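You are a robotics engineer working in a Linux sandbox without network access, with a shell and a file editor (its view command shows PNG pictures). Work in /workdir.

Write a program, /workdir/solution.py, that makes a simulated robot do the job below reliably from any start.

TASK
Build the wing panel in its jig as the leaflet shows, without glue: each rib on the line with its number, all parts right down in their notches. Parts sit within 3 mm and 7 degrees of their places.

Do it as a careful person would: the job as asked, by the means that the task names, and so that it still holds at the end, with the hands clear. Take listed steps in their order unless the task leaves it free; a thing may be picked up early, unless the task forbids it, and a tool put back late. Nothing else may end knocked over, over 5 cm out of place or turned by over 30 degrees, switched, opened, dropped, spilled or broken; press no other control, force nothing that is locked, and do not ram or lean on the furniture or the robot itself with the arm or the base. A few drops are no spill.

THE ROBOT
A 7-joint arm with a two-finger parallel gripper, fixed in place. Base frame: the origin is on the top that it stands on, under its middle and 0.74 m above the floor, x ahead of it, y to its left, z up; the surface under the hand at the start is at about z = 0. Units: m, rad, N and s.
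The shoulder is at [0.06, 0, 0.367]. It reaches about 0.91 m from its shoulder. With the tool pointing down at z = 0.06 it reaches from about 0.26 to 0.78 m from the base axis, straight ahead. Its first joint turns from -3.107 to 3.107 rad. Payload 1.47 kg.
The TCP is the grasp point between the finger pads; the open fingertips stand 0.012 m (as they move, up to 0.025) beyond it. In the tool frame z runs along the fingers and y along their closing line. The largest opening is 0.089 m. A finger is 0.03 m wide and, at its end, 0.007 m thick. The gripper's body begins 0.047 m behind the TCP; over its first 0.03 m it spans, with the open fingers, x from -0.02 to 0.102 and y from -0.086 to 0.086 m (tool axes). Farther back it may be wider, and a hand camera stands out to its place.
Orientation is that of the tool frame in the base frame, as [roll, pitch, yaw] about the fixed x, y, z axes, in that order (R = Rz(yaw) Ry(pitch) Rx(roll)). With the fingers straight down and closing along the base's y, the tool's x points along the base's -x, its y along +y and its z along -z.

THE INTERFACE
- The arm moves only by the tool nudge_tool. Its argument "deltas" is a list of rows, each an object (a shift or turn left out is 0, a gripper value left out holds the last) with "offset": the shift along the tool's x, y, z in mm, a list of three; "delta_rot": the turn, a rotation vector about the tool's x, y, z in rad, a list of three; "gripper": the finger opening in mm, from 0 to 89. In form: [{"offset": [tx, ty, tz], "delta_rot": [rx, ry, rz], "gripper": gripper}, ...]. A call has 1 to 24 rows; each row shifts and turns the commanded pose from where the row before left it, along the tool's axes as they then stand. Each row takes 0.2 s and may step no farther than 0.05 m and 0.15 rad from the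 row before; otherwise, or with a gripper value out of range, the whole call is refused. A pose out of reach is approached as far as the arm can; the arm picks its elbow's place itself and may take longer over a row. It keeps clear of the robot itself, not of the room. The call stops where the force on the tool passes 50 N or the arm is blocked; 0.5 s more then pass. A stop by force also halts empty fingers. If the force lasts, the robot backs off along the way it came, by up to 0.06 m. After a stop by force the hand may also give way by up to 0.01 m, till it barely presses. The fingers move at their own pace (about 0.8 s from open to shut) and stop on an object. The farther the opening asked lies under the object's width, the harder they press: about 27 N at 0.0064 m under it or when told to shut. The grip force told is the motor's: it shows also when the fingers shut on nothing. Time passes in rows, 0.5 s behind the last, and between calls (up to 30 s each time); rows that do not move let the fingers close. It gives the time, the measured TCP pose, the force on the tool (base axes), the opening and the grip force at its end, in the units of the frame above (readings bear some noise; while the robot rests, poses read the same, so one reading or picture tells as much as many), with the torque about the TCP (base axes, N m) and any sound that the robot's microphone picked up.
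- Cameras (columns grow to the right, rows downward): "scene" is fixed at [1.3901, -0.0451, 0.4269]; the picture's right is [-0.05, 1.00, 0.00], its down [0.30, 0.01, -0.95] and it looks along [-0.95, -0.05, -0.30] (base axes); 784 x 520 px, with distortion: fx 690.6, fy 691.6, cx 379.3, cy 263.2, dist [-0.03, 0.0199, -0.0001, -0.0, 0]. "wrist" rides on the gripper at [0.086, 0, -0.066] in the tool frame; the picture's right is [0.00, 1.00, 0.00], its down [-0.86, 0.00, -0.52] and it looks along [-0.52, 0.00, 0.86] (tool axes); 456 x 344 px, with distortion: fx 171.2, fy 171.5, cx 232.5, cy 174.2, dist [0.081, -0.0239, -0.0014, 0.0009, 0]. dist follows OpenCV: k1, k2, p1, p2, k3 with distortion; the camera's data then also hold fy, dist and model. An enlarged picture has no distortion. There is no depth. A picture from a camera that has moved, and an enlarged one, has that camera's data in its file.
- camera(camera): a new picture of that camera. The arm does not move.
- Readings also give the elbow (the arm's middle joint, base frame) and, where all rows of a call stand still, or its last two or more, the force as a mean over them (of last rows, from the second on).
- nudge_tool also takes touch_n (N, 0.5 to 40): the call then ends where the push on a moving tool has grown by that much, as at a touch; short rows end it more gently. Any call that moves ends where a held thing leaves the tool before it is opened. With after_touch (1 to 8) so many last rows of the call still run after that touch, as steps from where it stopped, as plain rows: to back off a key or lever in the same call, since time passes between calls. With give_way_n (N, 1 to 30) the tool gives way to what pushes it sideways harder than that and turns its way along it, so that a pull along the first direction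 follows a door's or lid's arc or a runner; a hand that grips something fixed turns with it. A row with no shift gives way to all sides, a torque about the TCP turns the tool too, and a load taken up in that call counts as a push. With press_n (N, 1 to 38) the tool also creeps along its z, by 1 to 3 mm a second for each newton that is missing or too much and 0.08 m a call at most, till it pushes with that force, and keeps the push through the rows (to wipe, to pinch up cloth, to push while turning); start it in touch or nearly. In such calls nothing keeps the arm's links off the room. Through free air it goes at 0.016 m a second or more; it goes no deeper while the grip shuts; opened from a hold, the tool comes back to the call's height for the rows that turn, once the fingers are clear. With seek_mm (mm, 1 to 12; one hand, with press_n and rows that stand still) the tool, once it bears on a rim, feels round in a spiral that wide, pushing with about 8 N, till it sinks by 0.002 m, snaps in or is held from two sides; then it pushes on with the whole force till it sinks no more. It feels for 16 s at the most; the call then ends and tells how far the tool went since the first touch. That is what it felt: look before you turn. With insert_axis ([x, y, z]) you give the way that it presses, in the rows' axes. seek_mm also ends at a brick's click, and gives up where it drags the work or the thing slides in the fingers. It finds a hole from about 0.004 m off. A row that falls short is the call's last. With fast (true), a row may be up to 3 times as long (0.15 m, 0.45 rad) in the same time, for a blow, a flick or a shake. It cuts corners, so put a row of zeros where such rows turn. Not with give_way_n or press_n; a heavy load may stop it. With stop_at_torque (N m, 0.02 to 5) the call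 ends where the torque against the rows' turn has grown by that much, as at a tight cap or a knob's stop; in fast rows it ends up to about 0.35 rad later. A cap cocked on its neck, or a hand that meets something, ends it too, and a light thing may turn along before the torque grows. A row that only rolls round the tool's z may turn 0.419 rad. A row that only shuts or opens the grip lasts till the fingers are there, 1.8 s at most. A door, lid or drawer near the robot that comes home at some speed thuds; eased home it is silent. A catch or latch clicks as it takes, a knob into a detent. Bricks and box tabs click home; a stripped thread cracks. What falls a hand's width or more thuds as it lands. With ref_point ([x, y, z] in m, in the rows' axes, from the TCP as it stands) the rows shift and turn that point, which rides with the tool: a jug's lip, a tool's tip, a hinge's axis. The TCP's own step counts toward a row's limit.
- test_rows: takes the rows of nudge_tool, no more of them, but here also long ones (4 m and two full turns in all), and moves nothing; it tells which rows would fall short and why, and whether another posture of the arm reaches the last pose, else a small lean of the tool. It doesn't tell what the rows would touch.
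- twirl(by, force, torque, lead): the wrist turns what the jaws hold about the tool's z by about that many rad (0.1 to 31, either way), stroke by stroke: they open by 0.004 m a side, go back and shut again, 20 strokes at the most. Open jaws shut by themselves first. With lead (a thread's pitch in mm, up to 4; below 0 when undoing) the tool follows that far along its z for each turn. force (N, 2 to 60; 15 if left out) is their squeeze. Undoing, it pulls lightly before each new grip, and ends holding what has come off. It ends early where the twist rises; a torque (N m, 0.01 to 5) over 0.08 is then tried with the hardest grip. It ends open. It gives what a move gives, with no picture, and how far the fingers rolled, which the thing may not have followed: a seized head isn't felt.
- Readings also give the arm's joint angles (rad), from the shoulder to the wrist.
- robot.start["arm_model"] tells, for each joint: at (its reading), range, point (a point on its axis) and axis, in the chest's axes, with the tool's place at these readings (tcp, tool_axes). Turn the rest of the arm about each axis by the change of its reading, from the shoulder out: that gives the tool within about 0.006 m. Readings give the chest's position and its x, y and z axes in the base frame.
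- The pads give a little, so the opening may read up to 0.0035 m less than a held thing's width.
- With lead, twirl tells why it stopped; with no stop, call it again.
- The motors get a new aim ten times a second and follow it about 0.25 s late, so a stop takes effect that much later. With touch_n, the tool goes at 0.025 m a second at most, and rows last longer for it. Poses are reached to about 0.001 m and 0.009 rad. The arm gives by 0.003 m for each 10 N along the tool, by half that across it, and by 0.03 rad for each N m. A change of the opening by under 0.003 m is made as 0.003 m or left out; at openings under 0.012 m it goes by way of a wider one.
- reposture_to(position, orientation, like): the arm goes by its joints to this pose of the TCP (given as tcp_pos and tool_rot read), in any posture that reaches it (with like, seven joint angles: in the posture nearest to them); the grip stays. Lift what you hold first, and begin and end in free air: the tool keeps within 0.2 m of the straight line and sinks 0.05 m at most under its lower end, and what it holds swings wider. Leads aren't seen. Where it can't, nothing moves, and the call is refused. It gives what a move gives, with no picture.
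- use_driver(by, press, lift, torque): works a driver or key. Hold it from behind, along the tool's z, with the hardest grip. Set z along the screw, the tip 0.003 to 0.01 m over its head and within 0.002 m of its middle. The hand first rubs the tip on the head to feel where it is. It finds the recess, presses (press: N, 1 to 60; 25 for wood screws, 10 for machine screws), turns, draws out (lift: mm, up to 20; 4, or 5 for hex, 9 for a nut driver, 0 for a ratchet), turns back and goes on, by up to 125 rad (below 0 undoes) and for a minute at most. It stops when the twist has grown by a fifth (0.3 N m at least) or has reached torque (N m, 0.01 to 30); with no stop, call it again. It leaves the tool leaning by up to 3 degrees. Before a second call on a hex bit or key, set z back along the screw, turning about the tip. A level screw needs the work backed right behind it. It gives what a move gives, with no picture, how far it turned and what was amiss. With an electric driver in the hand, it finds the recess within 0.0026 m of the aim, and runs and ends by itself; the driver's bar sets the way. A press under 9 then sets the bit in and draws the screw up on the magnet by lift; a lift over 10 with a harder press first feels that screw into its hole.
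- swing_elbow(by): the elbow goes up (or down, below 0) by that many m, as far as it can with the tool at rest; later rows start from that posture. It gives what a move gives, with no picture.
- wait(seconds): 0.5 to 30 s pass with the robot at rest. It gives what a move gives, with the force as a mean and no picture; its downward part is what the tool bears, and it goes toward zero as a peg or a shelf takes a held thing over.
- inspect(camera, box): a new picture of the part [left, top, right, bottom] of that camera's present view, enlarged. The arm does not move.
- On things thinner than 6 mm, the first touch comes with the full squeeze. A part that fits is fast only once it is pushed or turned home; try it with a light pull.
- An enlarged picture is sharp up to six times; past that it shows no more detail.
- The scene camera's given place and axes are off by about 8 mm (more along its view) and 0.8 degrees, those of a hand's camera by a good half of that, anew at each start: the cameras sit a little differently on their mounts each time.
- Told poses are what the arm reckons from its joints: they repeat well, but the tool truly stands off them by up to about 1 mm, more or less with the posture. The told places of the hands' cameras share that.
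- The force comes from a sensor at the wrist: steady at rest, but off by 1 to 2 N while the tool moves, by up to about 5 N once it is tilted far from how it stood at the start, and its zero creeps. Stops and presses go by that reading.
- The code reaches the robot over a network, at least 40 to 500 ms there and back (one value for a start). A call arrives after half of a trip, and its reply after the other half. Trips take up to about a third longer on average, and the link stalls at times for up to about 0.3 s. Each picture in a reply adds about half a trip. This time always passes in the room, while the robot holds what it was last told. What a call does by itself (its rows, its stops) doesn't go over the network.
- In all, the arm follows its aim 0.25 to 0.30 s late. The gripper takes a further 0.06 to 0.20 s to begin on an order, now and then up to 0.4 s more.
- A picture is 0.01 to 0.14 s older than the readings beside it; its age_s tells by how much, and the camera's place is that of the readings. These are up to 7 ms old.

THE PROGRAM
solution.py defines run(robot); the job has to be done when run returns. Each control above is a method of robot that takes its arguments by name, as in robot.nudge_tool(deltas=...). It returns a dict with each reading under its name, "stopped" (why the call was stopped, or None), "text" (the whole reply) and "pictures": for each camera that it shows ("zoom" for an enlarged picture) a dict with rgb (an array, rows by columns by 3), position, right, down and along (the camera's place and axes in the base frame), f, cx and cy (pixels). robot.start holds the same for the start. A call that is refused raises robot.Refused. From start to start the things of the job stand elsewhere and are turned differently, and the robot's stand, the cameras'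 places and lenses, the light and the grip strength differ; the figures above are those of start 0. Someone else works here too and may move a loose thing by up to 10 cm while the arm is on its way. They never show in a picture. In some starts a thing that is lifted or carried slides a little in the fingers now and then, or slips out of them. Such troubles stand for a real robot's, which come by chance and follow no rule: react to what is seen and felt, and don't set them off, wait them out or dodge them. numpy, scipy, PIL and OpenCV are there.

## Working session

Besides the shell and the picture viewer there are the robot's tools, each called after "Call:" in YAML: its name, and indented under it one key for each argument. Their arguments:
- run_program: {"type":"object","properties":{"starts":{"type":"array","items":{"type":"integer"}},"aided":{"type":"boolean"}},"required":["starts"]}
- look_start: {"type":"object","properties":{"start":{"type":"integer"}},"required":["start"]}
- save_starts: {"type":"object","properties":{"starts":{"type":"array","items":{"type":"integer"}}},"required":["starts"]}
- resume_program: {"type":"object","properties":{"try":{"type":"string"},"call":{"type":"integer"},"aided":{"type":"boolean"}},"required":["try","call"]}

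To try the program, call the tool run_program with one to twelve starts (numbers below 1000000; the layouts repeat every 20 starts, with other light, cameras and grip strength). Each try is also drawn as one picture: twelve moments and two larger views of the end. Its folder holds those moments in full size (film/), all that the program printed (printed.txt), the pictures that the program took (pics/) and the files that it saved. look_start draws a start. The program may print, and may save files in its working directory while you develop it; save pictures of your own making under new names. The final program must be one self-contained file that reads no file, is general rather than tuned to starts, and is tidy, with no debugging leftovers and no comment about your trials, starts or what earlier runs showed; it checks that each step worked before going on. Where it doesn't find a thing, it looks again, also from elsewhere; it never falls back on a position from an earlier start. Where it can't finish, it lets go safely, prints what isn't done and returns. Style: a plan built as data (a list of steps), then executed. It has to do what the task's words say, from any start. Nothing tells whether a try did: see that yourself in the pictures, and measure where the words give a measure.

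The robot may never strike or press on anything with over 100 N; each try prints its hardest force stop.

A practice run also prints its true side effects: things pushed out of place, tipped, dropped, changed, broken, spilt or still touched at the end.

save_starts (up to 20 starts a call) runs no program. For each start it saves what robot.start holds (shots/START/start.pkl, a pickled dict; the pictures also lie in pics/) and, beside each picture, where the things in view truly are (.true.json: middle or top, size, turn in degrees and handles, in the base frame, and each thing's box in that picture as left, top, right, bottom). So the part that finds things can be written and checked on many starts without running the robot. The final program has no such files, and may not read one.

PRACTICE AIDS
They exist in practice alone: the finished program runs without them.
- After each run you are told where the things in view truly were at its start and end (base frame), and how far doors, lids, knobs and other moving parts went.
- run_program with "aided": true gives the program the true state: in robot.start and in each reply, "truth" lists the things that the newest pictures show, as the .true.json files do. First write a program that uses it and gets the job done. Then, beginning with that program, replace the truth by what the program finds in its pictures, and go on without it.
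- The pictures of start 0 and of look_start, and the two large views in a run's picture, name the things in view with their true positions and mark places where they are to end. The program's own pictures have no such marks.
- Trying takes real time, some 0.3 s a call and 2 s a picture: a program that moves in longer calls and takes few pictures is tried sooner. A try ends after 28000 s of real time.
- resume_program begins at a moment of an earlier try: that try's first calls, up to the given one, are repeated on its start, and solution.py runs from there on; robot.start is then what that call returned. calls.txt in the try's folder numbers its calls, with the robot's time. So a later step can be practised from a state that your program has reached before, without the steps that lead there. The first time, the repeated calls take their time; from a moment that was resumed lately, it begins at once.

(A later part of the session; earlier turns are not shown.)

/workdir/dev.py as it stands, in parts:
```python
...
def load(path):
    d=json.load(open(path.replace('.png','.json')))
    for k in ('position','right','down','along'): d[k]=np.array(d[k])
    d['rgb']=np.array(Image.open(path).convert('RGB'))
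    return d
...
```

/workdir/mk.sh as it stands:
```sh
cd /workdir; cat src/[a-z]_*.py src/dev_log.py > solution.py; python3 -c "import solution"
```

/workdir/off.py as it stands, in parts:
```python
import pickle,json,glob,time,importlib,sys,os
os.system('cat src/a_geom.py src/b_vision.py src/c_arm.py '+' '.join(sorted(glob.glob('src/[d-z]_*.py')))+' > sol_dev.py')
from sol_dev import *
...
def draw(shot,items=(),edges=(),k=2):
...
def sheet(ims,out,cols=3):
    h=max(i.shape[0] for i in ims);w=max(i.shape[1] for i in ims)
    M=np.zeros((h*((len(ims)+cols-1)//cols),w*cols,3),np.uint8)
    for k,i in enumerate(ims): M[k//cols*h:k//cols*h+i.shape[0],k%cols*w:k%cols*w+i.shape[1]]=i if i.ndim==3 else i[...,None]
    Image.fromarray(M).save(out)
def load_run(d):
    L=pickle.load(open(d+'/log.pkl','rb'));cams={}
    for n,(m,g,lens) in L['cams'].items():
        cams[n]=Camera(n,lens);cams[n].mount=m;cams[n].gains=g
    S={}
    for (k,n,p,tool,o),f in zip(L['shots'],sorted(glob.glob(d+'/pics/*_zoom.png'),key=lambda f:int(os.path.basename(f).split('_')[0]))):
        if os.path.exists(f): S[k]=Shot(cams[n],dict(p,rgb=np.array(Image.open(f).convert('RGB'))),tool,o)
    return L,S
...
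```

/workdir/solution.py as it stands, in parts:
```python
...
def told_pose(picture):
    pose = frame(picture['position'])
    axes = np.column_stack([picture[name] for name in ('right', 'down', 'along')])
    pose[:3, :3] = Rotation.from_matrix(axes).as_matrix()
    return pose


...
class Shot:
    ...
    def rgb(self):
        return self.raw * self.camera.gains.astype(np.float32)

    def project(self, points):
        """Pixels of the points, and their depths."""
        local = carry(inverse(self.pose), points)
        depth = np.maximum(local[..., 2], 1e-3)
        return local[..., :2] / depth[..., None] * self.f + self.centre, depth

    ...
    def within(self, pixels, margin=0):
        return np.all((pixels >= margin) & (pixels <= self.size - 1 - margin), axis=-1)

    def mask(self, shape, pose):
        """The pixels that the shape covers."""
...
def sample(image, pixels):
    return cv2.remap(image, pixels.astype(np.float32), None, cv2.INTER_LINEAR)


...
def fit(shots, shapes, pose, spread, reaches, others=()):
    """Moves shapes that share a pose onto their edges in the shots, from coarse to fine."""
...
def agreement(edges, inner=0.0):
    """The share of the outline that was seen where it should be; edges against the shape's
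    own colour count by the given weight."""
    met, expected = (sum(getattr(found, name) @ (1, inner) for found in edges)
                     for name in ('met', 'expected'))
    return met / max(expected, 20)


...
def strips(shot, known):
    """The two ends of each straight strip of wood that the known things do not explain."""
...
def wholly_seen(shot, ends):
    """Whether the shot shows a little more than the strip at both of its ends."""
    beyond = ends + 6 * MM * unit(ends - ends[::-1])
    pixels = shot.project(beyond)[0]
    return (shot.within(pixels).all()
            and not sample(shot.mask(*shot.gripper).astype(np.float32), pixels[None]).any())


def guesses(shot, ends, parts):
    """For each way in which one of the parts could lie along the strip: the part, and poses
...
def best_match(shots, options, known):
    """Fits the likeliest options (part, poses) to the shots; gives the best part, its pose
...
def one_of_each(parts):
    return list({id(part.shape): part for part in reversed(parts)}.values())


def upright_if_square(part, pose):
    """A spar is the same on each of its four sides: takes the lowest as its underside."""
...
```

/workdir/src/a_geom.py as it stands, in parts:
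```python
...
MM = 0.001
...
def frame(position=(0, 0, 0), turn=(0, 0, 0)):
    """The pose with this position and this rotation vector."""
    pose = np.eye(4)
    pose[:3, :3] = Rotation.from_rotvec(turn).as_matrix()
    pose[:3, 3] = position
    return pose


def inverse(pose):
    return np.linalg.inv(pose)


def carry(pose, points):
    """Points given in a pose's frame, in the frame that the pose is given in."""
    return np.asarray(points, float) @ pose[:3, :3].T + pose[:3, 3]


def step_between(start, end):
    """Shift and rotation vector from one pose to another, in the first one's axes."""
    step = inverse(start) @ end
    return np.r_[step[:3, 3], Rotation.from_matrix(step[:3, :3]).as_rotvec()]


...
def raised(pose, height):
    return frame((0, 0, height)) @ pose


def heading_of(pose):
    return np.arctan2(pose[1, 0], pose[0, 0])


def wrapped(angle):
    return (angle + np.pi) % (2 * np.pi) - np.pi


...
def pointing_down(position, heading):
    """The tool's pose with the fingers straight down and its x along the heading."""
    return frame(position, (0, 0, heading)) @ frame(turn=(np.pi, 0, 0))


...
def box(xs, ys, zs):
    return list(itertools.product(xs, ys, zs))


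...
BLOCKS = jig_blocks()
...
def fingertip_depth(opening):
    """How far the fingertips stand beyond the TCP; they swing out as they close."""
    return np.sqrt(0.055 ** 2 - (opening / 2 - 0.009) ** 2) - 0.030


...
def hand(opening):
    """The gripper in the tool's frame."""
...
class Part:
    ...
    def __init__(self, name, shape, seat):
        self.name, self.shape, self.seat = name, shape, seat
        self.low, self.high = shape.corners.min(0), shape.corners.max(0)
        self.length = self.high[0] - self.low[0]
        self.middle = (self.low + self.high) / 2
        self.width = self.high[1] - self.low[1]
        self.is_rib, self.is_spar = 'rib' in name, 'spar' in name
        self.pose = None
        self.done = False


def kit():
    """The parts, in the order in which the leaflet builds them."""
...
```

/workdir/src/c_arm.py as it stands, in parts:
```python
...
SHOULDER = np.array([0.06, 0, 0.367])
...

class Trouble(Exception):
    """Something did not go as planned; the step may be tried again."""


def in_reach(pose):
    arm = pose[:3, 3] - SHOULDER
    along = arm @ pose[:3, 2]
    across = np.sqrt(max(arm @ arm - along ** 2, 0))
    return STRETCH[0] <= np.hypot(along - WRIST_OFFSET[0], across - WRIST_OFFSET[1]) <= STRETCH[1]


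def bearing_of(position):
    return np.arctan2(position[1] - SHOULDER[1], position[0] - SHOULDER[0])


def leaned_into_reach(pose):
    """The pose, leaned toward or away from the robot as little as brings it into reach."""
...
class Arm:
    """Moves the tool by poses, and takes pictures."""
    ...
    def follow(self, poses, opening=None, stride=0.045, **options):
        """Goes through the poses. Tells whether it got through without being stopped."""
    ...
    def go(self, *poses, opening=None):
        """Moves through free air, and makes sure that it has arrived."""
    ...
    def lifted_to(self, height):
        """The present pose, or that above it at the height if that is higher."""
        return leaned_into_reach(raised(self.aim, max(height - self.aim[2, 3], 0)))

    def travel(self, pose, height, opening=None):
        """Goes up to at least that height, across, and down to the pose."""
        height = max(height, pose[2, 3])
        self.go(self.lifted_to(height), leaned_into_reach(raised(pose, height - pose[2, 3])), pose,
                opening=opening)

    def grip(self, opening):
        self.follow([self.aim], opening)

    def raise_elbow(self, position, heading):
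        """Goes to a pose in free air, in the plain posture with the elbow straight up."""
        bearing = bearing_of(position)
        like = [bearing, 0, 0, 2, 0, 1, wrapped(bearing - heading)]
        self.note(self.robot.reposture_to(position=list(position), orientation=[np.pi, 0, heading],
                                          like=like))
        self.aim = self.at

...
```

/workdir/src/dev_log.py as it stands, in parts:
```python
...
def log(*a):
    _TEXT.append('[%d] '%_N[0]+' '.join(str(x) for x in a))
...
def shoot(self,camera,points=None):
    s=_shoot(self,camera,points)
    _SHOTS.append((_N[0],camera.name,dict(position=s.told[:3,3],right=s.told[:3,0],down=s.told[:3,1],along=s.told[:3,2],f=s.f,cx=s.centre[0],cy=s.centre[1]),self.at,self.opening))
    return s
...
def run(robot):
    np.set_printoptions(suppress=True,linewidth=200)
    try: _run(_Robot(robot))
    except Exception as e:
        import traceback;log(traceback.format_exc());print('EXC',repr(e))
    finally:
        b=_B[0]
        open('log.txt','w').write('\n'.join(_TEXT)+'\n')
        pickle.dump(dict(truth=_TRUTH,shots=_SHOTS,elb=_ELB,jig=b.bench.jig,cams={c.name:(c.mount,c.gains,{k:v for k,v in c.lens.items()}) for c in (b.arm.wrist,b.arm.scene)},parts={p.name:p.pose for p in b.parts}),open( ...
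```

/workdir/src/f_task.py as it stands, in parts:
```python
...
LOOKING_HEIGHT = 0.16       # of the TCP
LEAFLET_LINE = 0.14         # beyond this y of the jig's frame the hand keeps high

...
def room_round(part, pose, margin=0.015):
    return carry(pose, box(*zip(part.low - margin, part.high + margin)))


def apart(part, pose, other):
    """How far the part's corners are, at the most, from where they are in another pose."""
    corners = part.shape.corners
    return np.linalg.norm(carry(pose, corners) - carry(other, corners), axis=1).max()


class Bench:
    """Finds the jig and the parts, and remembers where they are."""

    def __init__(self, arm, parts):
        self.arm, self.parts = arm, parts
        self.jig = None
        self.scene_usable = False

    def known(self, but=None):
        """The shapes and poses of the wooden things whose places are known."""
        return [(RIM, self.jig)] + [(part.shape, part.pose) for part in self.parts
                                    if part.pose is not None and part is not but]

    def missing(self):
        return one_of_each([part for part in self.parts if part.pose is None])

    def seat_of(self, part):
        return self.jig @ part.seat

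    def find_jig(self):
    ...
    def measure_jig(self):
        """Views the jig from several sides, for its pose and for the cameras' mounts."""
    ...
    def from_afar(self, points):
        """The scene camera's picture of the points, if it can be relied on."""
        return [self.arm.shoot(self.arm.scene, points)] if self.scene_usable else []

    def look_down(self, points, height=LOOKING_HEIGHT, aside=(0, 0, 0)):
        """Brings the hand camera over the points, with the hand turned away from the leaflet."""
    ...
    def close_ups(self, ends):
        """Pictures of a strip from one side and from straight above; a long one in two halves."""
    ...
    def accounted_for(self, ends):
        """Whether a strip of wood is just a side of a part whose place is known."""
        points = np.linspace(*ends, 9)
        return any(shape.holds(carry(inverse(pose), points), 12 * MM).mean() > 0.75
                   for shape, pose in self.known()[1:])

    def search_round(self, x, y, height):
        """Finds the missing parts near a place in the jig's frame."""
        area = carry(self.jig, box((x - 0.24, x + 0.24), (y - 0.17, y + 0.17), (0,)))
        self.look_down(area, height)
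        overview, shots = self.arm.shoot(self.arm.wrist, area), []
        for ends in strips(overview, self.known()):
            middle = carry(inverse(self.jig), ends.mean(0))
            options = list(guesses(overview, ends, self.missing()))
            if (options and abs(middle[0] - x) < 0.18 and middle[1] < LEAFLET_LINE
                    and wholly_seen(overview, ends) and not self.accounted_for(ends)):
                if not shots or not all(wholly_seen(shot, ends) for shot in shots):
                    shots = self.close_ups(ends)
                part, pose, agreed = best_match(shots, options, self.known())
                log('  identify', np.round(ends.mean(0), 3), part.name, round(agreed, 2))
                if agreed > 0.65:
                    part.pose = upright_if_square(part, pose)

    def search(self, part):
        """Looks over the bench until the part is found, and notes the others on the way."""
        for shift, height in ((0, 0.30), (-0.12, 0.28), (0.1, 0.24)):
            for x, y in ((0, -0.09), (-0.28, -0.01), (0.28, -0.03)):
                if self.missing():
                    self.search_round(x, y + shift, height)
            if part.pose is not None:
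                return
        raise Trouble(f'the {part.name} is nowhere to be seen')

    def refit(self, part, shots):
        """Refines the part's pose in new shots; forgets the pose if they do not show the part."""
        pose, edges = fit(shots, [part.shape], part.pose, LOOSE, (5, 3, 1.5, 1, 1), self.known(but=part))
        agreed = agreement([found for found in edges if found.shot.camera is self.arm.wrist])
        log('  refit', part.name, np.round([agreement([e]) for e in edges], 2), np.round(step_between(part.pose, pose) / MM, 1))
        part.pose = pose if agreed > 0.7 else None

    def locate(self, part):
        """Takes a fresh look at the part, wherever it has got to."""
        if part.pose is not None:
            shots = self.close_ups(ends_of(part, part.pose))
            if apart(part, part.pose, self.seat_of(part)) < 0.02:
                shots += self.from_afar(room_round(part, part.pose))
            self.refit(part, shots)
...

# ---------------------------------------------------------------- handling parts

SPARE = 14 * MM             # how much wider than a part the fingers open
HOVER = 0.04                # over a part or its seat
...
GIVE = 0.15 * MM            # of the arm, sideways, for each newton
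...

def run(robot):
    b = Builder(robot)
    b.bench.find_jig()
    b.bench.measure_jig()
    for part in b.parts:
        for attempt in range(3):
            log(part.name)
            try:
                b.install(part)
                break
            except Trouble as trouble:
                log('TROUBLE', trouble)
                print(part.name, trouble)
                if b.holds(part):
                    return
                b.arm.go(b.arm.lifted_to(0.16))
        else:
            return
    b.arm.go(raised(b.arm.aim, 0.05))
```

View /workdir/tmp/a.png

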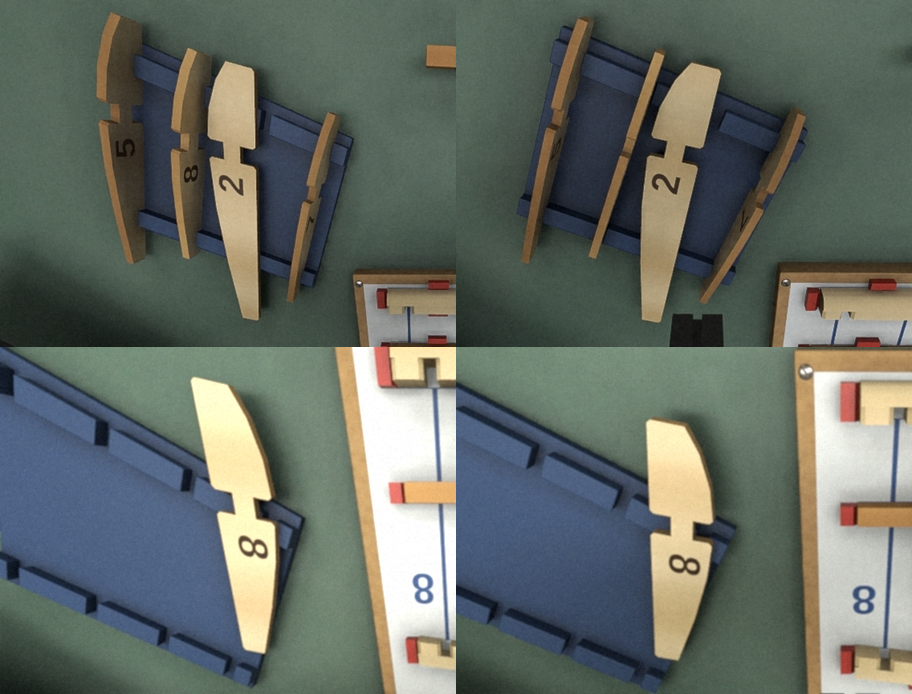

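```bash
cd /workdir && python3 - <<'E'
s=open('src/f_task.py').read()
i=s.index("\n\n# ---------------------------------------------------------------- handling parts")
open('src/f_bench.py','w').write(s[:i])
import os;os.rename('src/f_task.py','tmp/f_task_old.py')

s=open('src/f_bench.py').read()
s=s.replace('''    def missing(self):
        return one_of_each([part for part in self.parts if part.pose is None])

''','')
old=s[s.index("    def search_round(self"):s.index("    def refit(self")]
new='''    def search_round(self, x, y, height):
        """Finds the parts that lie near a place in the jig's frame and are not known there."""
        area = carry(self.jig, box((x - 0.24, x + 0.24), (y - 0.17, y + 0.17), (0,)))
        self.look_down(area, height)
        overview, shots = self.arm.shoot(self.arm.wrist, area), []
        for ends in strips(overview, self.known()):
            middle = carry(inverse(self.jig), ends.mean(0))
            loose = [part for part in self.parts
                     if part.pose is None or not (part.done or part.is_spar)]
            options = list(guesses(overview, ends, one_of_each(loose)))
            if (options and abs(middle[0] - x) < 0.18 and middle[1] < LEAFLET_LINE
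                    and wholly_seen(overview, ends) and not self.accounted_for(ends)):
                if not shots or not all(wholly_seen(shot, ends) for shot in shots):
                    shots = self.close_ups(ends)
                part, pose, agreed = best_match(shots, options, self.known())
                log('  identify', np.round(ends.mean(0), 3), part.name, round(agreed, 2))
                if agreed > 0.65:
                    part.pose = upright_if_square(part, pose)

    def search(self, part):
        """Looks over the bench until the part is found, and notes the others on the way."""
        if part.left_at is not None:
            self.search_round(*carry(inverse(self.jig), part.left_at)[:2], 0.26)
        for shift, height in ((0, 0.30), (-0.12, 0.28), (0.1, 0.24)):
            if part.pose is not None:
                return
            for x, y in ((0, -0.09), (-0.28, -0.01), (0.28, -0.03)):
                if any(other.pose is None for other in self.parts):
                    self.search_round(x, y + shift, height)
        if part.pose is None:
            raise Trouble(f'the {part.name} is nowhere to be seen')

    def clear_spot(self, part):
        """A pose on the bare bench, in easy reach, with room for the part and the fingers."""
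        spots = []
        for x, y in ((0.28, -0.14), (0, -0.2), (-0.25, -0.15)):
            area = carry(self.jig, box((x - 0.24, x + 0.24), (y - 0.17, y + 0.17), (0,)))
            self.look_down(area, 0.30)
            spots += bare_spots(self.arm.shoot(self.arm.wrist, area), self.jig, part)
            if spots:
                return min(spots, key=lambda spot: np.linalg.norm(spot[:2, 3] - TIPPING_PLACE[:2]))
        raise Trouble('there is no bare spot on the bench')

'''
s=s.replace(old,new)
s=s.replace("LEAFLET_LINE = 0.14 ","TIPPING_PLACE = np.array([0.45, 0.10, 0.28])    # where the hand has room to turn past level\nLEAFLET_LINE = 0.14 ")
s=s.replace('''class Bench:''','''def bare_spots(shot, jig, part):
    """Poses in easy reach where the shot shows only the bench's own colour round the part."""
    hue = cv2.GaussianBlur(shot.rgb / (shot.rgb.sum(-1, keepdims=True) + 1), (0, 0), 1)
    offsets = np.arange(-150, 151) * 2 * MM
    level = np.dstack([*np.meshgrid(shot.pose[0, 3] + offsets, shot.pose[1, 3] + offsets),
                       np.zeros((len(offsets),) * 2)])
    pixels = shot.project(level)[0]
    seen = shot.within(pixels, 2)
    hue = sample(hue, pixels)
    near_jig = np.linalg.norm(level - jig[:3, 3], axis=2) < 0.35
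    bare = np.linalg.norm(hue - np.median(hue[seen & near_jig], axis=0), axis=2) < 0.035
    bare |= sample(ndimage.binary_dilation(shot.mask(part.shape, part.pose), iterations=4)
                   .astype(np.float32), pixels) > 0.5
    room = ndimage.distance_transform_edt(np.pad(bare & seen, 1))[1:-1, 1:-1] * 2 * MM
    line = np.outer(np.linspace(-0.6, 0.6, 15) * part.length, (1, 0, 0))
    spots = []
    for middle in level[::5, ::5][room[::5, ::5] > 0.04]:
        for turn in (0.5, 0.25, 0.75):
            spot = frame(middle, (0, 0, bearing_of(middle) + turn * np.pi))
            cells = (carry(spot, line) - level[0, 0])[:, 1::-1].T / (2 * MM)
            if (ndimage.map_coordinates(room, cells, order=0).min() > 0.03
                    and 0.33 < np.linalg.norm((middle - SHOULDER)[:2]) < 0.6):
                spots.append(spot)
    return spots


class Bench:''')
open('src/f_bench.py','w').write(s)

s=open('src/a_geom.py').read()
s=s.replace('''        self.pose = None
        self.done = False
''','''        self.pose = None
        self.left_at = None         # where the hand last let go of it, or lost it
        self.done = False
''')
open('src/a_geom.py','w').write(s)

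s=open('src/c_arm.py').read()
s=s.replace('''    def raise_elbow(self''','''    def press_down(self, pose, firm):
        """Goes straight down until it bears lightly at the pose, or with the firm force before
        that, and yields to what guides it sideways. Tells by how much it has stayed too high."""
        idle, self.aim = self.force, self.at
        self.follow([raised(pose, self.at[2, 3] - pose[2, 3] - 3 * MM), raised(pose, MM)],
                    stride=0.003, touch_n=min(firm, 8))
        for _ in range(15):
            push, gap = self.force - idle, self.at[2, 3] - pose[2, 3]
            log('  ease', np.round((self.at - pose)[:3, 3] / MM, 1), np.round(push, 1))
            if push[2] > (3 if gap < MM else firm) or gap < -2.5 * MM:
                break
            self.follow([frame((*(push[:2] * GIVE[0]), -2 * MM)) @ self.aim], stride=0.0021)
        self.follow([raised(self.aim, max(push[2] - 1, 0) * GIVE[1])])
        return gap

    def raise_elbow(self''')
s=s.replace("\n\n\nclass Trouble","\nGIVE = (0.15 * MM, 0.3 * MM)        # of the arm for each newton: across the tool and along it\n\n\nclass Trouble")
open('src/c_arm.py','w').write(s)
E
cat > src/g_build.py <<'E'


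# ---------------------------------------------------------------- handling parts

SPARE = 14 * MM             # how much wider than a part the fingers open
HOVER = 0.04                # over a part or its seat
CARRYING_HEIGHT = 0.09      # of the TCP
RIB_GRIP = -25 * MM         # behind the spar notches
TOLERANCE = 2.2 * MM
IN_HAND = [0.005, 0.5 * MM, 0.005, 0.005, 0.1, 0.005]      # how a held part may have slid


class Grasp:
    """A pose of the tool astride a part, which stands upright in the given axes.

    The pads meet it at a place along it, with the fingertips so far above its underside.
    """

    def __init__(self, part, axes, above, place, way, pitch, lean):
        points = carry(inverse(axes) @ part.pose, part.shape.points)
        section = points[np.abs(points[:, 0] - place) < 15 * MM]
        low, high = section.min(0), section.max(0)
        self.width = round(high[1] - low[1], 4)
        turned = frame(turn=(lean, 0, 0)) @ pointing_down((0, 0, 0), way) @ frame(turn=(0, pitch, 0))
        pads = carry(turned, (0, 0, fingertip_depth(self.width) - 8 * MM))
        lowest = carry(turned, hand(self.width + SPARE).corners)[:, 2].min()
        middle = (place - pads[0], (low[1] + high[1]) / 2 - pads[1], low[2] + above - lowest)
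        self.tool = axes @ frame(middle) @ turned
        upward = (axes @ frame(turn=(lean, 0, 0)))[:3, 2]
        self.hover = leaned_into_reach(frame(upward * HOVER) @ self.tool)
        self.depth = high[2] - low[2] - above


def twist(pose, way):
    """How far the hand's last joint is turned when the hand is lined up with the pose."""
    return abs(wrapped(heading_of(pose) + way - bearing_of(pose[:3, 3])))


def plainest_first(poses, best_place, places, pitches, leans):
    """All options (place, way, pitch, lean) for a grasp that serves at each of the poses."""
    twists = {way: max(twist(pose, way) for pose in poses) for way in (0, np.pi)}

    def cost(option):
        place, way, pitch, lean = option
        return (60 * abs(place - best_place) + 0.3 * twists[way] + 5 * (twists[way] > 2.9)
                + abs(pitch) + 10 * abs(lean))

    return sorted(itertools.product(places, twists, pitches, leans), key=cost)


def squared_up(part, held):
    """The part's pose in the tool's frame once the pads lie flat on its sides."""
    pads = np.array([0, 0, fingertip_depth(part.width) - 8 * MM])
    side = held[:3, 1] * np.sign(held[1, 1])
    turned = frame(pads, np.cross(side, (0, 1, 0))) @ frame(-pads) @ held
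    return frame((0, -carry(turned, part.middle)[1], 0)) @ turned


def levelled(part):
    """Level axes at a part, with x along it."""
    return frame(part.pose[:3, 3], (0, 0, heading_of(part.pose)))


def balance_point(part):
    """The place along a part of its centre of mass."""
    volumes = [ConvexHull(solid).volume for solid in part.shape.solids]
    return np.average([solid[:, 0].mean() for solid in part.shape.solids], weights=volumes)


class Builder:
    """Takes parts from where they lie and sets them into the jig."""

    def __init__(self, robot):
        self.arm = Arm(robot)
        self.parts = kit()
        self.bench = Bench(self.arm, self.parts)
        self.in_hand = None
        self.bad_grasps = []

    def can_work_at(self, part, tool, width):
        """Whether the arm gets there, with the fingers, open or shut, clear of all but the part."""
        if not (in_reach(tool) and in_reach(raised(tool, HOVER))) or any(
                np.linalg.norm((tool - bad)[:3, 3]) < 7 * MM for bad in self.bad_grasps):
            return False
        bench, back = self.bench, inverse(tool)
        points = np.vstack([carry(back @ pose, shape.points)
                            for shape, pose in bench.known(but=part) + [(BLOCKS, bench.jig)]])
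        points = points[np.linalg.norm(points, axis=1) < 0.09]
        return not any(hand(opening).holds(points, 0.8 * MM).any()
                       for opening in (width, width + SPARE))

    def seating_grasp(self, part):
        """The plainest grasp that serves both for taking the part and for seating it, or None."""
        seat = self.bench.seat_of(part)
        if part.is_rib:
            above, options = 4 * MM, plainest_first(
                (part.pose, seat), RIB_GRIP, RIB_GRIP + np.arange(-10, 11) * 4 * MM,
                np.arange(-3, 4) * 0.15, np.arange(-14, 15) * 0.02)
        else:
            above, options = 2 * MM, plainest_first(
                (part.pose, seat), 0, np.arange(-40, 41) * 3 * MM, [0], [0])
        for option in options:
            grasp = Grasp(part, part.pose, above, *option)
            if self.can_work_at(part, grasp.tool, grasp.width):
                held = squared_up(part, inverse(grasp.tool) @ part.pose)
                if self.can_work_at(part, seat @ inverse(held), grasp.width):
                    log('  grasp', np.round(option, 3))
                    return grasp
        return None

    def tipping_grasp(self, part):
        """A grasp on the edges of a rib that lies flat, at its balance point, or None."""
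        if not part.is_rib or abs(part.pose[2, 1]) < 0.995:
            return None
        axes = levelled(part)
        way = 0 if part.pose[:3, 2] @ axes[:3, 1] > 0 else np.pi
        grasp = Grasp(part, axes, 0, balance_point(part), way, 0, 0)
        usable = twist(axes, way) < 2.9 and self.can_work_at(part, grasp.tool, grasp.width)
        return grasp if usable else None

    def any_grasp(self, part):
        """The plainest grasp from above on a part that may lie in any way."""
        axes = levelled(part)
        places = np.arange(part.low[0] + 8 * MM, part.high[0] - 8 * MM, 5 * MM) * np.hypot(*part.pose[:2, 0])
        options = plainest_first([axes], balance_point(part), places, np.arange(-3, 4) * 0.15,
                                 np.arange(-5, 6) * 0.04)
        for above in np.array([0, 2, 5, 10]) * MM:
            for option in options:
                grasp = Grasp(part, axes, above - abs(option[3]) * 0.04, *option)
                if grasp.depth > 2 * MM and self.can_work_at(part, grasp.tool, grasp.width):
                    log('  any grasp', above, np.round(option, 3))
                    return grasp
        raise Trouble(f'the fingers cannot get at the {part.name}')

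    def approach(self, part, grasp):
        """Brings the open fingers over the part, and makes sure that it is still there."""
        arm = self.arm
        arm.travel(grasp.hover, CARRYING_HEIGHT, opening=grasp.width + SPARE)
        shot = arm.shoot(arm.wrist, room_round(part, part.pose))
        seen, edges = fit([shot], [part.shape], part.pose, [3 * MM] * 3 + [0.003, 0.003, 0.02],
                          (3, 1.5, 1), self.bench.known(but=part))
        log('  hover', round(agreement(edges), 2), np.round(step_between(part.pose, seen) / MM, 1))
        if agreement(edges) < 0.6 or apart(part, seen, part.pose) > 3 * MM:
            raise Trouble(f'the {part.name} is no longer where it was')

    def take(self, part, grasp, fallen=False):
        """Takes the part up; gives its pose in the tool's frame. Beside a fallen part the
        fingers feel their way down to whatever it lies on."""
        arm = self.arm
        self.approach(part, grasp)
        if fallen:
            arm.go(raised(grasp.tool, grasp.depth + 8 * MM))
            astride = arm.press_down(raised(grasp.tool, MM), 3) + MM < grasp.depth - 1.5 * MM
            arm.follow([raised(arm.aim, 0.8 * MM)])
        else:
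            astride = arm.follow([grasp.tool], touch_n=8)
        if not astride:
            self.bad_grasps.append(grasp.tool)
            raise Trouble(f'the fingers met something on their way to the {part.name}')
        arm.grip(0)
        log('  shut', arm.opening, np.round(step_between(grasp.tool, arm.at) / MM, 1), arm.force)
        held = inverse(arm.at) @ part.pose
        self.in_hand, part.pose = part, None
        if not self.holds() or (not fallen and abs(arm.opening - part.width) > 3 * MM):
            self.bad_grasps.append(grasp.tool)
            raise Trouble(f'the fingers did not close on the {part.name}')
        if not arm.follow([grasp.hover], stride=0.008):
            raise Trouble(arm.stopped)
        log('  up', arm.opening, arm.force)
        return held

    def holds(self):
        return self.in_hand is not None and self.arm.opening > 1.5 * MM

    def carry_to(self, tool):
        """Carries what is held to a pose of the tool; a long strip is turned in the open."""
        arm, part = self.arm, self.in_hand
        if not part.is_rib and abs(wrapped(heading_of(tool) - heading_of(arm.aim))) > 0.5:
            open_space = (*carry(self.bench.jig, (0, -0.1, 0))[:2], CARRYING_HEIGHT)
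            for turned in (arm.aim, tool):
                arm.travel(pointing_down(open_space, heading_of(turned)), CARRYING_HEIGHT)
        arm.travel(tool, CARRYING_HEIGHT)
        if not self.holds():
            raise Trouble(f'the {part.name} has slipped out of the fingers')

    def let_go(self, pose=None):
        """Opens the fingers and draws them up from the part, which should be at the pose."""
        arm, part = self.arm, self.in_hand
        arm.grip(arm.opening + SPARE)
        part.pose, part.left_at, self.in_hand = pose, arm.at[:3, 3], None
        arm.go(arm.lifted_to(arm.aim[2, 3] + HOVER))

    def look_in_hand(self, held, doubt):
        """The held part's pose in the tool's frame as the cameras see it, if it has slid by more
        than the doubt."""
        arm, bench, part = self.arm, self.bench, self.in_hand
        shots = [arm.shoot(arm.wrist, carry(arm.at, box((0, 0.11), (-0.02, 0.02), (0.005,)))),
                 *bench.from_afar(room_round(part, arm.at @ held))]
        fits = [fit(shots, [part.shape], arm.at @ held, IN_HAND, reaches, bench.known())
                for reaches in ((1.5, 1, 1), (3, 1.5, 1, 1), (8, 6, 4, 2.5, 1.5, 1, 1))]
        pose, edges = max(fits, key=lambda fitted: agreement(fitted[1], inner=1))
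        log('  in hand', np.round([agreement(f[1], inner=1) for f in fits], 2), np.round([agreement([e]) for e in edges], 2), np.round(step_between(arm.at @ held, pose) / MM, 1))
        seen = squared_up(part, inverse(arm.at) @ pose)
        return seen if apart(part, seen, held) > doubt else held

    def seat(self, part, grasp):
        """Takes the part to its seat, presses it lightly home and lets go."""
        arm, seat = self.arm, self.bench.seat_of(part)
        held = squared_up(part, self.take(part, grasp))
        for doubt in (2 * MM, 0, 0):
            self.carry_to(raised(seat @ inverse(held), HOVER))
            held = self.look_in_hand(held, doubt)
            put = seat @ inverse(held)
            arm.go(raised(put, HOVER), raised(put, 0.02 if part.is_rib else 0.013))
            if arm.press_down(put, 13) < 3 * MM:
                return self.let_go(seat)
            log('  JAM')
        raise Trouble(f'the {part.name} met something on its way down')

    def touch_down(self, spot, reach_below):
        """Lowers what is held to the bare bench; it reaches so far below the TCP at the most."""
        arm = self.arm
        tool = pointing_down(spot[:3, 3], heading_of(spot))
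        self.carry_to(raised(tool, reach_below + HOVER))
        arm.go(raised(tool, reach_below + 8 * MM))
        arm.press_down(raised(tool, fingertip_depth(arm.opening)), 3)

    def fetch(self, part):
        """Lays a part that lies awkwardly on the bare bench."""
        arm, grasp = self.arm, self.any_grasp(part)
        spot = self.bench.clear_spot(part)
        was, held = levelled(part), self.take(part, grasp, fallen=True)
        pose = spot @ frame((-part.middle[0], 0, 0)) @ inverse(was) @ grasp.tool @ held
        pose = raised(pose, -carry(pose, part.shape.corners)[:, 2].min())
        put = pose @ inverse(held)
        self.carry_to(raised(put, HOVER))
        arm.go(raised(put, 0.015))
        arm.press_down(put, 3)
        self.let_go(pose)

    def stand_up(self, part, grasp):
        """Stands a flat rib up. Held by its edges with the hand turned past level, it tips onto
        the lower pad as the fingers open, and they then close on its faces."""
        arm = self.arm
        spot = self.bench.clear_spot(part)
        self.take(part, grasp, fallen=True)
        upright = pointing_down(TIPPING_PLACE, 0)
        self.carry_to(upright)
        arm.go(upright @ frame(turn=(np.radians(115), 0, 0)))
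        log('  tipped', arm.joints, arm.opening)
        self.bench.from_afar(room_round(part, arm.at, 0.03))
        arm.grip(arm.opening + 5 * MM)
        self.bench.from_afar(room_round(part, arm.at, 0.03))
        arm.shoot(arm.wrist)
        arm.grip(0)
        log('  regripped', arm.opening)
        self.bench.from_afar(room_round(part, arm.at, 0.03))
        arm.go(upright)
        self.bench.from_afar(room_round(part, arm.at, 0.03))
        self.touch_down(spot, 0.04)
        arm.follow([raised(arm.aim, MM)])
        arm.grip(part.width + 8 * MM)
        arm.grip(0)
        self.bench.from_afar(room_round(part, arm.at, 0.03))
        self.let_go()

    def is_seated(self, part):
        seat = self.bench.seat_of(part)
        if part.is_spar and part.pose[:3, 0] @ seat[:3, 0] < 0:
            part.pose = part.pose @ frame(turn=(0, 0, np.pi))
        log('  misfit', round(apart(part, part.pose, seat) / MM, 1))
        return apart(part, part.pose, seat) < TOLERANCE

    def straighten_arm(self):
        """Brings the elbow back up if it has wandered to one side."""
        arm, jig = self.arm, self.bench.jig
        if abs(arm.joints[2]) > 0.3:
            place, heading = (*carry(jig, (0, -0.06, 0))[:2], 0.22), heading_of(jig) - np.pi / 2
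            arm.travel(pointing_down(place, heading), 0.22)
            arm.raise_elbow(place, heading)

    def install(self, part):
        """Looks at the part and brings it a step nearer to its seat, until it sits there."""
        for _ in range(6):
            self.straighten_arm()
            self.bench.locate(part)
            part.done = self.is_seated(part)
            if part.done:
                return
            if part.pose[2, 2] > 0.94 and (grasp := self.seating_grasp(part)):
                self.seat(part, grasp)
            elif grasp := self.tipping_grasp(part):
                self.stand_up(part, grasp)
            else:
                self.fetch(part)
        raise Trouble(f'the {part.name} does not come to sit right')

    def clear_hand(self):
        """Lays down what is still held, and lifts the hand clear."""
        arm = self.arm
        if self.holds():
            raise SystemExit
        if self.in_hand:
            self.in_hand.left_at, self.in_hand = arm.at[:3, 3], None
        arm.go(arm.lifted_to(LOOKING_HEIGHT))


def build(b, parts):
    for part in parts:
        for attempt in range(4):
            log(part.name)
            try:
                b.install(part)
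                break
            except Trouble as trouble:
                log('TROUBLE', trouble)
                print(part.name, trouble)
                if b.holds():
                    return
                b.clear_hand()
        else:
            return
    b.arm.go(raised(b.arm.aim, 0.05))


def run(robot):
    b = Builder(robot)
    b.bench.find_jig()
    b.bench.measure_jig()
    build(b, b.parts)
E
cat > mkres.py <<'E'
"""mkres.py rundir first_part [count] [extra code file]: a dev solution.py that goes on from a logged state"""
import sys,pickle,base64,os,numpy as np
os.system('sh mk.sh')
from solution import *
L=pickle.load(open(sys.argv[1]+'/log.pkl','rb'))
first=int(sys.argv[2]);count=int(sys.argv[3]) if len(sys.argv)>3 else 12
k,n,p,tool,o=[s for s in L['shots'] if s[1]=='wrist'][-1]
cams={n:(m,g,{k:(v.shape if k=='rgb' else v) for k,v in lens.items()}) for n,(m,g,lens) in L['cams'].items()}
parts=L.get('first',L['parts'])
st=dict(jig=L['jig'],cams=cams,parts=parts,wot=inverse(tool)@told_pose(p))
extra=open(sys.argv[4]).read() if len(sys.argv)>4 else 'def prelude(b): pass\n'
open('solution.py','a').write(f'''
import base64
_ST=pickle.loads(base64.b64decode({base64.b64encode(pickle.dumps(st))!r}))
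{extra}
def _run(robot):
    lens={{n:dict(c[2],rgb=np.zeros(c[2]['rgb'],np.uint8)) for n,c in _ST['cams'].items()}}
    robot.start=dict(robot.wait(seconds=0.5),pictures=lens)
    b=Builder(robot);a=b.arm;a.wrist_on_tool=_ST['wot']
    for c in (a.wrist,a.scene): c.mount,c.gains=_ST['cams'][c.name][:2]
    b.bench.jig=_ST['jig'];b.bench.scene_usable=True
    for i,p in enumerate(b.parts):
        p.pose=_ST['parts'][p.name] if i>={first} else b.bench.seat_of(p);p.done=i<{first}
    prelude(b)
    build(b,b.parts[{first}:{first+count}])
''')
E
python3 - <<'E'
s=open('/workdir/src/dev_log.py').read()
s=s.replace("def run(robot):\n    np.set","""_FIRST={}
_install=Builder.install
def _inst(self,part):
    try: return _install(self,part)
    finally:
        for p in self.parts:
            if p.pose is not None and not p.done: _FIRST.setdefault(p.name,p.pose)
Builder.install=_inst
def run(robot):
    np.set""")
s=s.replace("dict(truth=_TRUTH,","dict(first={p.name:_FIRST.get(p.name) for p in b.parts},truth=_TRUTH,")
open('/workdir/src/dev_log.py','w').write(s)
E
python3 mkres.py runs/013_start9 4 1 && python3 -c "import solution"; tail -3 runs/013_start9/calls.txt
```

```text
201 250.4 s nudge_tool
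202 250.5 s inspect
203 251.5 s nudge_tool
```

Call:
resume_program:
  try: "013_start9"
  call: 203
  aided: true

```text
start 9: the program ran to its end; ended at 405 s after 102 calls; force stops 0; side effects: wing rib is still touched; picture: runs/014_start9/film.png
truly, at the start (base frame, m): leading edge middle [0.587, -0.045, 0.007], turned 133.0 degrees; trailing edge middle [0.454, -0.091, 0.018], turned 132.0 degrees; spruce spar middle [0.508, -0.043, 0.016], turned 132.0 degrees; spruce spar middle [0.481, -0.067, 0.016], turned 132.0 degrees; wing rib middle [0.541, -0.379, 0.019], turned 134.0 degrees; wing rib middle [0.27, 0.099, 0.019], turned 113.0 degrees; wing rib middle [0.569, -0.399, 0.019], turned 134.0 degrees; wing rib middle [0.5, -0.324, 0.019], turned 134.0 degrees; wing rib middle [0.251, 0.165, 0.019], turned 113.0 degrees; wing rib middle [0.528, -0.344, 0.019], turned 134.0 degrees; wing rib middle [0.296, 0.073, 0.019], turned 113.0 degrees; wing rib middle [0.273, 0.137, 0.019], turned 113.0 degrees; stick rest middle [0.494, -0.055, 0.006], turned 132.0 degrees; rib holder middle [0.542, -0.354, 0.007], turned 134.0 degrees; leaflet middle [0.202, -0.353, 0.133], turned 136.0 degrees; rib holder middle [0.277, 0.12, 0.007], turned 113.0 degrees
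truly, at the end (base frame, m): leading edge middle [0.405, -0.111, 0.019], turned 135.0 degrees; trailing edge middle [0.308, -0.209, 0.018], turned 127.0 degrees; spruce spar middle [0.512, -0.04, 0.016], turned 133.0 degrees; spruce spar middle [0.375, -0.141, 0.016], turned 135.0 degrees; wing rib middle [0.454, -0.271, 0.025], turned 135.0 degrees; wing rib middle [0.572, -0.321, 0.353], turned 135.0 degrees; wing rib middle [0.57, -0.4, 0.019], turned 134.0 degrees; wing rib middle [0.501, -0.325, 0.019], turned 134.0 degrees; wing rib middle [0.252, 0.164, 0.019], turned 113.0 degrees; wing rib middle [0.529, -0.345, 0.019], turned 134.0 degrees; wing rib middle [0.297, 0.073, 0.019], turned 113.0 degrees; wing rib middle [0.273, 0.137, 0.019], turned 113.0 degrees; rib holder middle [0.543, -0.355, 0.007], turned 134.0 degrees; black banana plug middle [0.596, -0.518, 0.006], turned 135.0 degrees; black test lead middle [0.675, -0.483, 0.003]; black banana plug middle [0.64, -0.562, 0.006], turned 135.0 degrees
rib 2 the rib 2 has slipped out of the fingers
rib 2 stopped in row 9: the held thing left the tool; the commanded pose is now the measured one
rib 2 stopped in row 6: the held thing left the tool; the commanded pose is now the measured one
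rib 2 stopped in row 12: the held thing left the tool; the commanded pose is now the measured one
```

```bash
cd /workdir && cat runs/014_start9/log.txt | cut -c1-170; ls runs/014_start9/pics | head -50
```

```text
[1] rib 2
[7]   refit rib 2 [0.74 0.91] [ 0.1 -0.   0.3  2.5  0.3 -0.8]
[7]   misfit 396.7
[7]   any grasp 0.0 [-0.054  0.    -0.3    0.   ]
[11]   hover 0.91 [-0.4  0.3  0.1 -0.  -0.1  0.8]
[13]   ease [0.1 0.6 1.3] [-0.3  0.1  0.3]
[14]   ease [-0.1  0.3 -0.7] [0.  0.3 0.3]
[15]   ease [ 0.2  0.2 -2.2] [-0.3  0.1  0.1]
[16]   ease [ 0.5  0.3 -2.7] [-0.9 -1.   6.3]
[19]   shut 0.022 [-0.1 -0.7  1.  -3.7 -2.   2.8] [-0.2  0.2  0.3]
[20]   up 0.022 [-0.1  0.5  0.2]
[23]     ~ nudge_tool stopped in row 6: the force on the tool changed by as much as was asked; the commanded pose now lies on the row's line, as far along as the tool got
[23]   ease [-0.6  0.   1.8] [-0.1  0.2  0.4]
[24]   ease [-0.6 -0.1  1.7] [-1.6 -0.7  5.4]
[31]   refit rib 2 [0.94 0.94] [ 0.2  0.6  1.4  3.  24.4  5.1]
[31]   misfit 392.0
[35]   hover 0.96 [ 0.3  0.4 -0.6 -0.   0.3  1.9]
[37]   ease [0.1 0.2 0.8] [-0.2 -0.6  0. ]
[38]   ease [ 0.2  0.3 -0.2] [-0.9 -0.3  2.8]
[39]   ease [ 0.3  0.4 -0.3] [-1.6 -0.6  5.3]
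[42]   shut 0.0243 [-0.5 -0.4 -1.7 -1.6 -2.  -4.3] [-0.9 -0.9  5. ]
[43]   up 0.0243 [0.1 0.1 0.3]
[46]   tipped [-0.653, 0.752, 0.265, 2.154, 1.215, 1.948, -1.246] 0.0243
[51]   regripped 0.0
[55] TROUBLE the rib 2 has slipped out of the fingers
[56] rib 2
[64]        rib 7 -5928 [0. 0.] [0. 0. 1.] -94
[64]        rib 7 -6058 [0. 0.] [0. 0. 1.] 86
[64]        rib 7 -6168 [0.    0.003] [-0.  0. -1.] -93
[64]   identify [0.379 0.023 0.018] rib 7 0.0
[70]        rib 4 -4273 [0.076 0.075] [-0.01  0.02 -1.  ] -100
[70]        rib 4 -4339 [0.09  0.075] [-0.01  0.    1.  ] -99
[70]        rib 2 -4346 [0.046 0.058] [-0. -0.  1.] 77
[70]   identify [ 0.372 -0.183  0.018] rib 4 0.08
[70]        rib 8 -2838 [0.021 0.055] [ 0.02 -0.01  1.  ] -101
[70]        rib 8 -2905 [0.031 0.063] [ 0.    0.03 -1.  ] -102
[70]        rib 8 -2975 [0.    0.047] [-0.01 -0.02  1.  ] 75
[70]   identify [ 0.346 -0.185  0.018] rib 8 0.02
[74]        rib 7 -5619 [0.005 0.011] [-0.01  0.    1.  ] -108
[74]        rib 8 -5633 [0.005 0.014] [-0.01  0.03  1.  ] -104
[74]        rib 8 -5758 [0.    0.016] [ 0. -0.  1.] 67
[74]   identify [ 0.396 -0.181  0.018] rib 7 0.0
[75]     ~ nudge_tool stopped in row 9: the held thing left the tool; the commanded pose is now the measured one []
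[75] TROUBLE stopped in row 9: the held thing left the tool; the commanded pose is now the measured one
[76] rib 2
[84]        rib 8 -5936 [0. 0.] [0. 0. 1.] -90
[84]        rib 8 -6038 [0. 0.] [0. 0. 1.] 90
[84]        rib 6 -6238 [0.005 0.037] [ 0.    0.01 -1.  ] -94
[84]   identify [0.366 0.034 0.018] rib 8 0.0
[87]     ~ nudge_tool stopped in row 6: the held thing left the tool; the commanded pose is now the measured one []
[87] TROUBLE stopped in row 6: the held thing left the tool; the commanded pose is now the measured one
[88] rib 2
[94]        rib 8 -5940 [0. 0.] [0. 0. 1.] -90
[94]        rib 8 -5995 [0. 0.] [0. 0. 1.] 90
[94]        rib 5 -6004 [0.015 0.048] [ 0.04  0.02 -1.  ] -89
[94]   identify [0.366 0.035 0.018] rib 8 0.0
[100]        rib 4 -4386 [0.004 0.006] [ 0. -0.  1.] -102
[100]        rib 3 -4599 [0.014 0.023] [ 0.01 -0.04 -1.  ] 84
[100]        rib 4 -4600 [0.014 0.036] [ 0.02 -0.01  1.  ] 86
[100]   identify [ 0.36  -0.169  0.018] rib 4 0.0
[100]        rib 8 -3162 [0.073 0.075] [-0.01 -0.03  1.  ] -101
[100]        rib 6 -3310 [0.078 0.078] [0.   0.01 1.  ] -102
[100]        rib 7 -3397 [0.1   0.093] [0.01 0.   1.  ] -101
[100]   identify [ 0.335 -0.165  0.018] rib 8 0.07
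[100]        rib 8 -3103 [0.01  0.015] [ 0.01 -0.    1.  ] -105
[100]        rib 7 -3207 [0.009 0.017] [ 0.01 -0.02  1.  ] -107
[100]        rib 7 -3232 [0.005 0.022] [-0.    0.03  1.  ] 75
[100]   identify [ 0.382 -0.165  0.018] rib 8 0.01
[101]     ~ nudge_tool stopped in row 12: the held thing left the tool; the commanded pose is now the measured one []
[101] TROUBLE stopped in row 12: the held thing left the tool; the commanded pose is now the measured one
240_zoom.json
240_zoom.png
243_zoom.json
243_zoom.png
245_zoom.json
245_zoom.png
247_zoom.json
247_zoom.png
267_zoom.json
267_zoom.png
269_zoom.json
269_zoom.png
271_zoom.json
271_zoom.png
273_zoom.json
273_zoom.png
286_zoom.json
286_zoom.png
288_zoom.json
288_zoom.png
289_zoom.json
289_zoom.png
291_zoom.json
291_zoom.png
294_zoom.json
294_zoom.png
300_zoom.json
300_zoom.png
303_zoom.json
303_zoom.png
305_zoom.json
305_zoom.png
307_zoom.json
307_zoom.png
309_zoom.json
309_zoom.png
311_zoom.json
311_zoom.png
313_zoom.json
313_zoom.png
315_zoom.json
315_zoom.png
322_zoom.json
322_zoom.png
324_zoom.json
324_zoom.png
326_zoom.json
326_zoom.png
328_zoom.json
328_zoom.png
```

View /workdir/runs/014_start9/film.png

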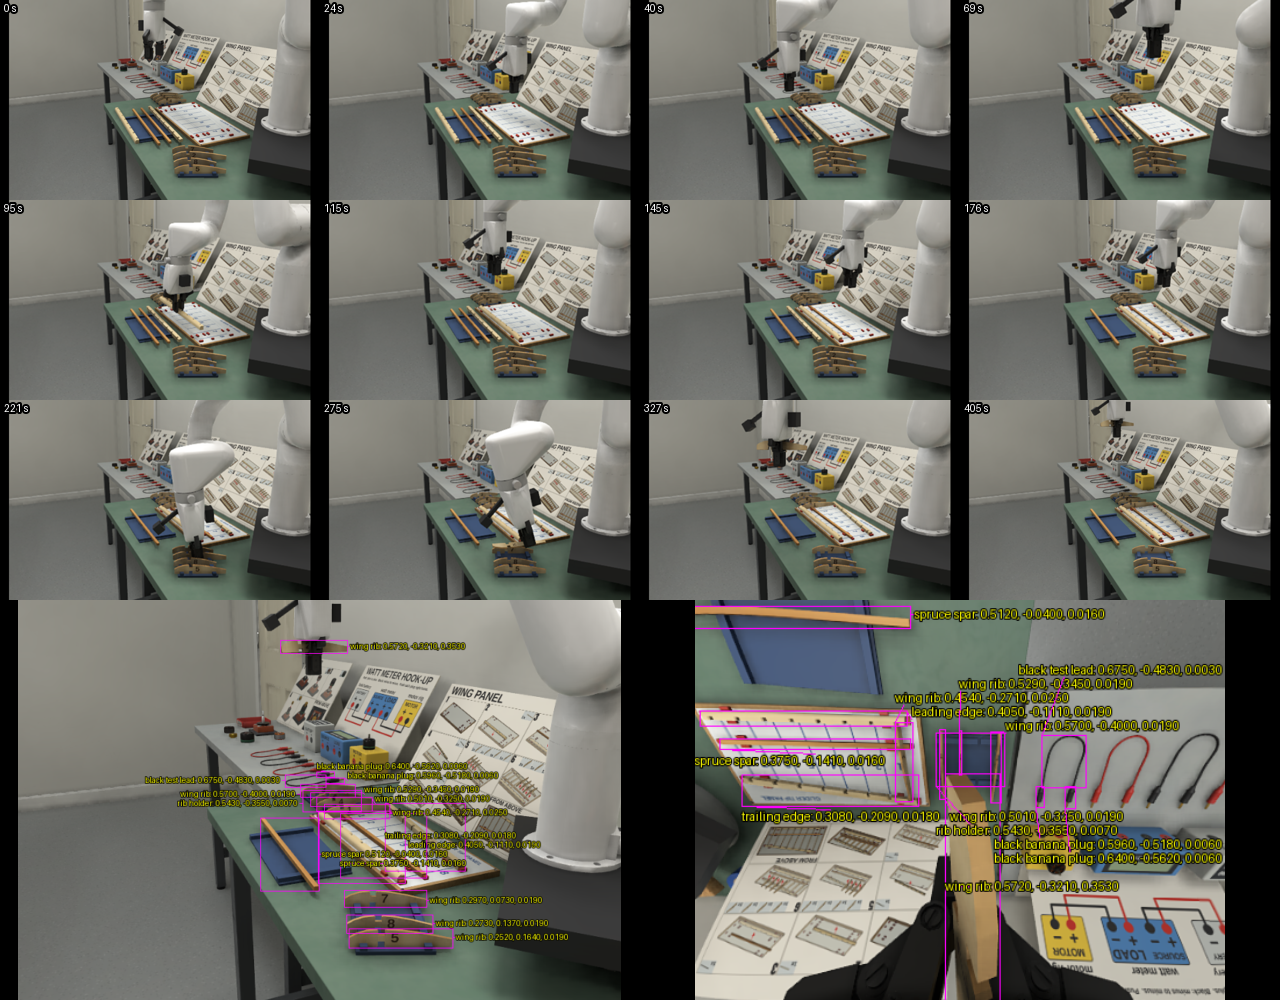

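```bash
cd /workdir && python3 -c "
from off import *
np.set_printoptions(suppress=True,linewidth=200)
L,S=load_run('runs/014_start9');print(list(S))
ims=[draw(S[k],k=1) for k in (47,49,50,52,54)]
for k in (47,49,52,54):
    for t in L['truth'][k]:
        if t['name']=='wing rib' and t['centre'][2]>.1: print(k,t,np.round(carry(inverse(S[k].gripper[1]),t['centre'])*1e3,1))
sheet([cv2.resize(i,None,fx=.7,fy=.7) for i in ims],'tmp/a.png',3)
"
```

```text
[5, 7, 9, 11, 29, 31, 33, 35, 47, 49, 50, 52, 54, 60, 62, 64, 66, 68, 70, 72, 74, 80, 82, 84, 86, 90, 92, 94, 96, 98, 100]
47 {'name': 'wing rib', 'centre': [0.446, 0.12, 0.29], 'size': [0.004, 0.149, 0.025], 'yaw': 90.0, 'tilt': 25, 'foot_top_z': [0.278, 0.303]} [-2.5 -1.  23. ]
49 {'name': 'wing rib', 'centre': [0.446, 0.083, 0.256], 'size': [0.004, 0.149, 0.025], 'yaw': -91.0, 'tilt': 123, 'foot_top_z': [0.244, 0.268]} [ -3.5  14.5 -24.9]
52 {'name': 'wing rib', 'centre': [0.445, 0.071, 0.263], 'size': [0.004, 0.149, 0.025], 'yaw': -89.0, 'tilt': 131, 'foot_top_z': [0.252, 0.274]} [ -4.4   3.  -32.7]
54 {'name': 'wing rib', 'centre': [0.445, 0.097, 0.313], 'size': [0.004, 0.149, 0.025], 'yaw': 89.0, 'tilt': 16, 'foot_top_z': [0.297, 0.328]} [ -4.    2.9 -33. ]
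```

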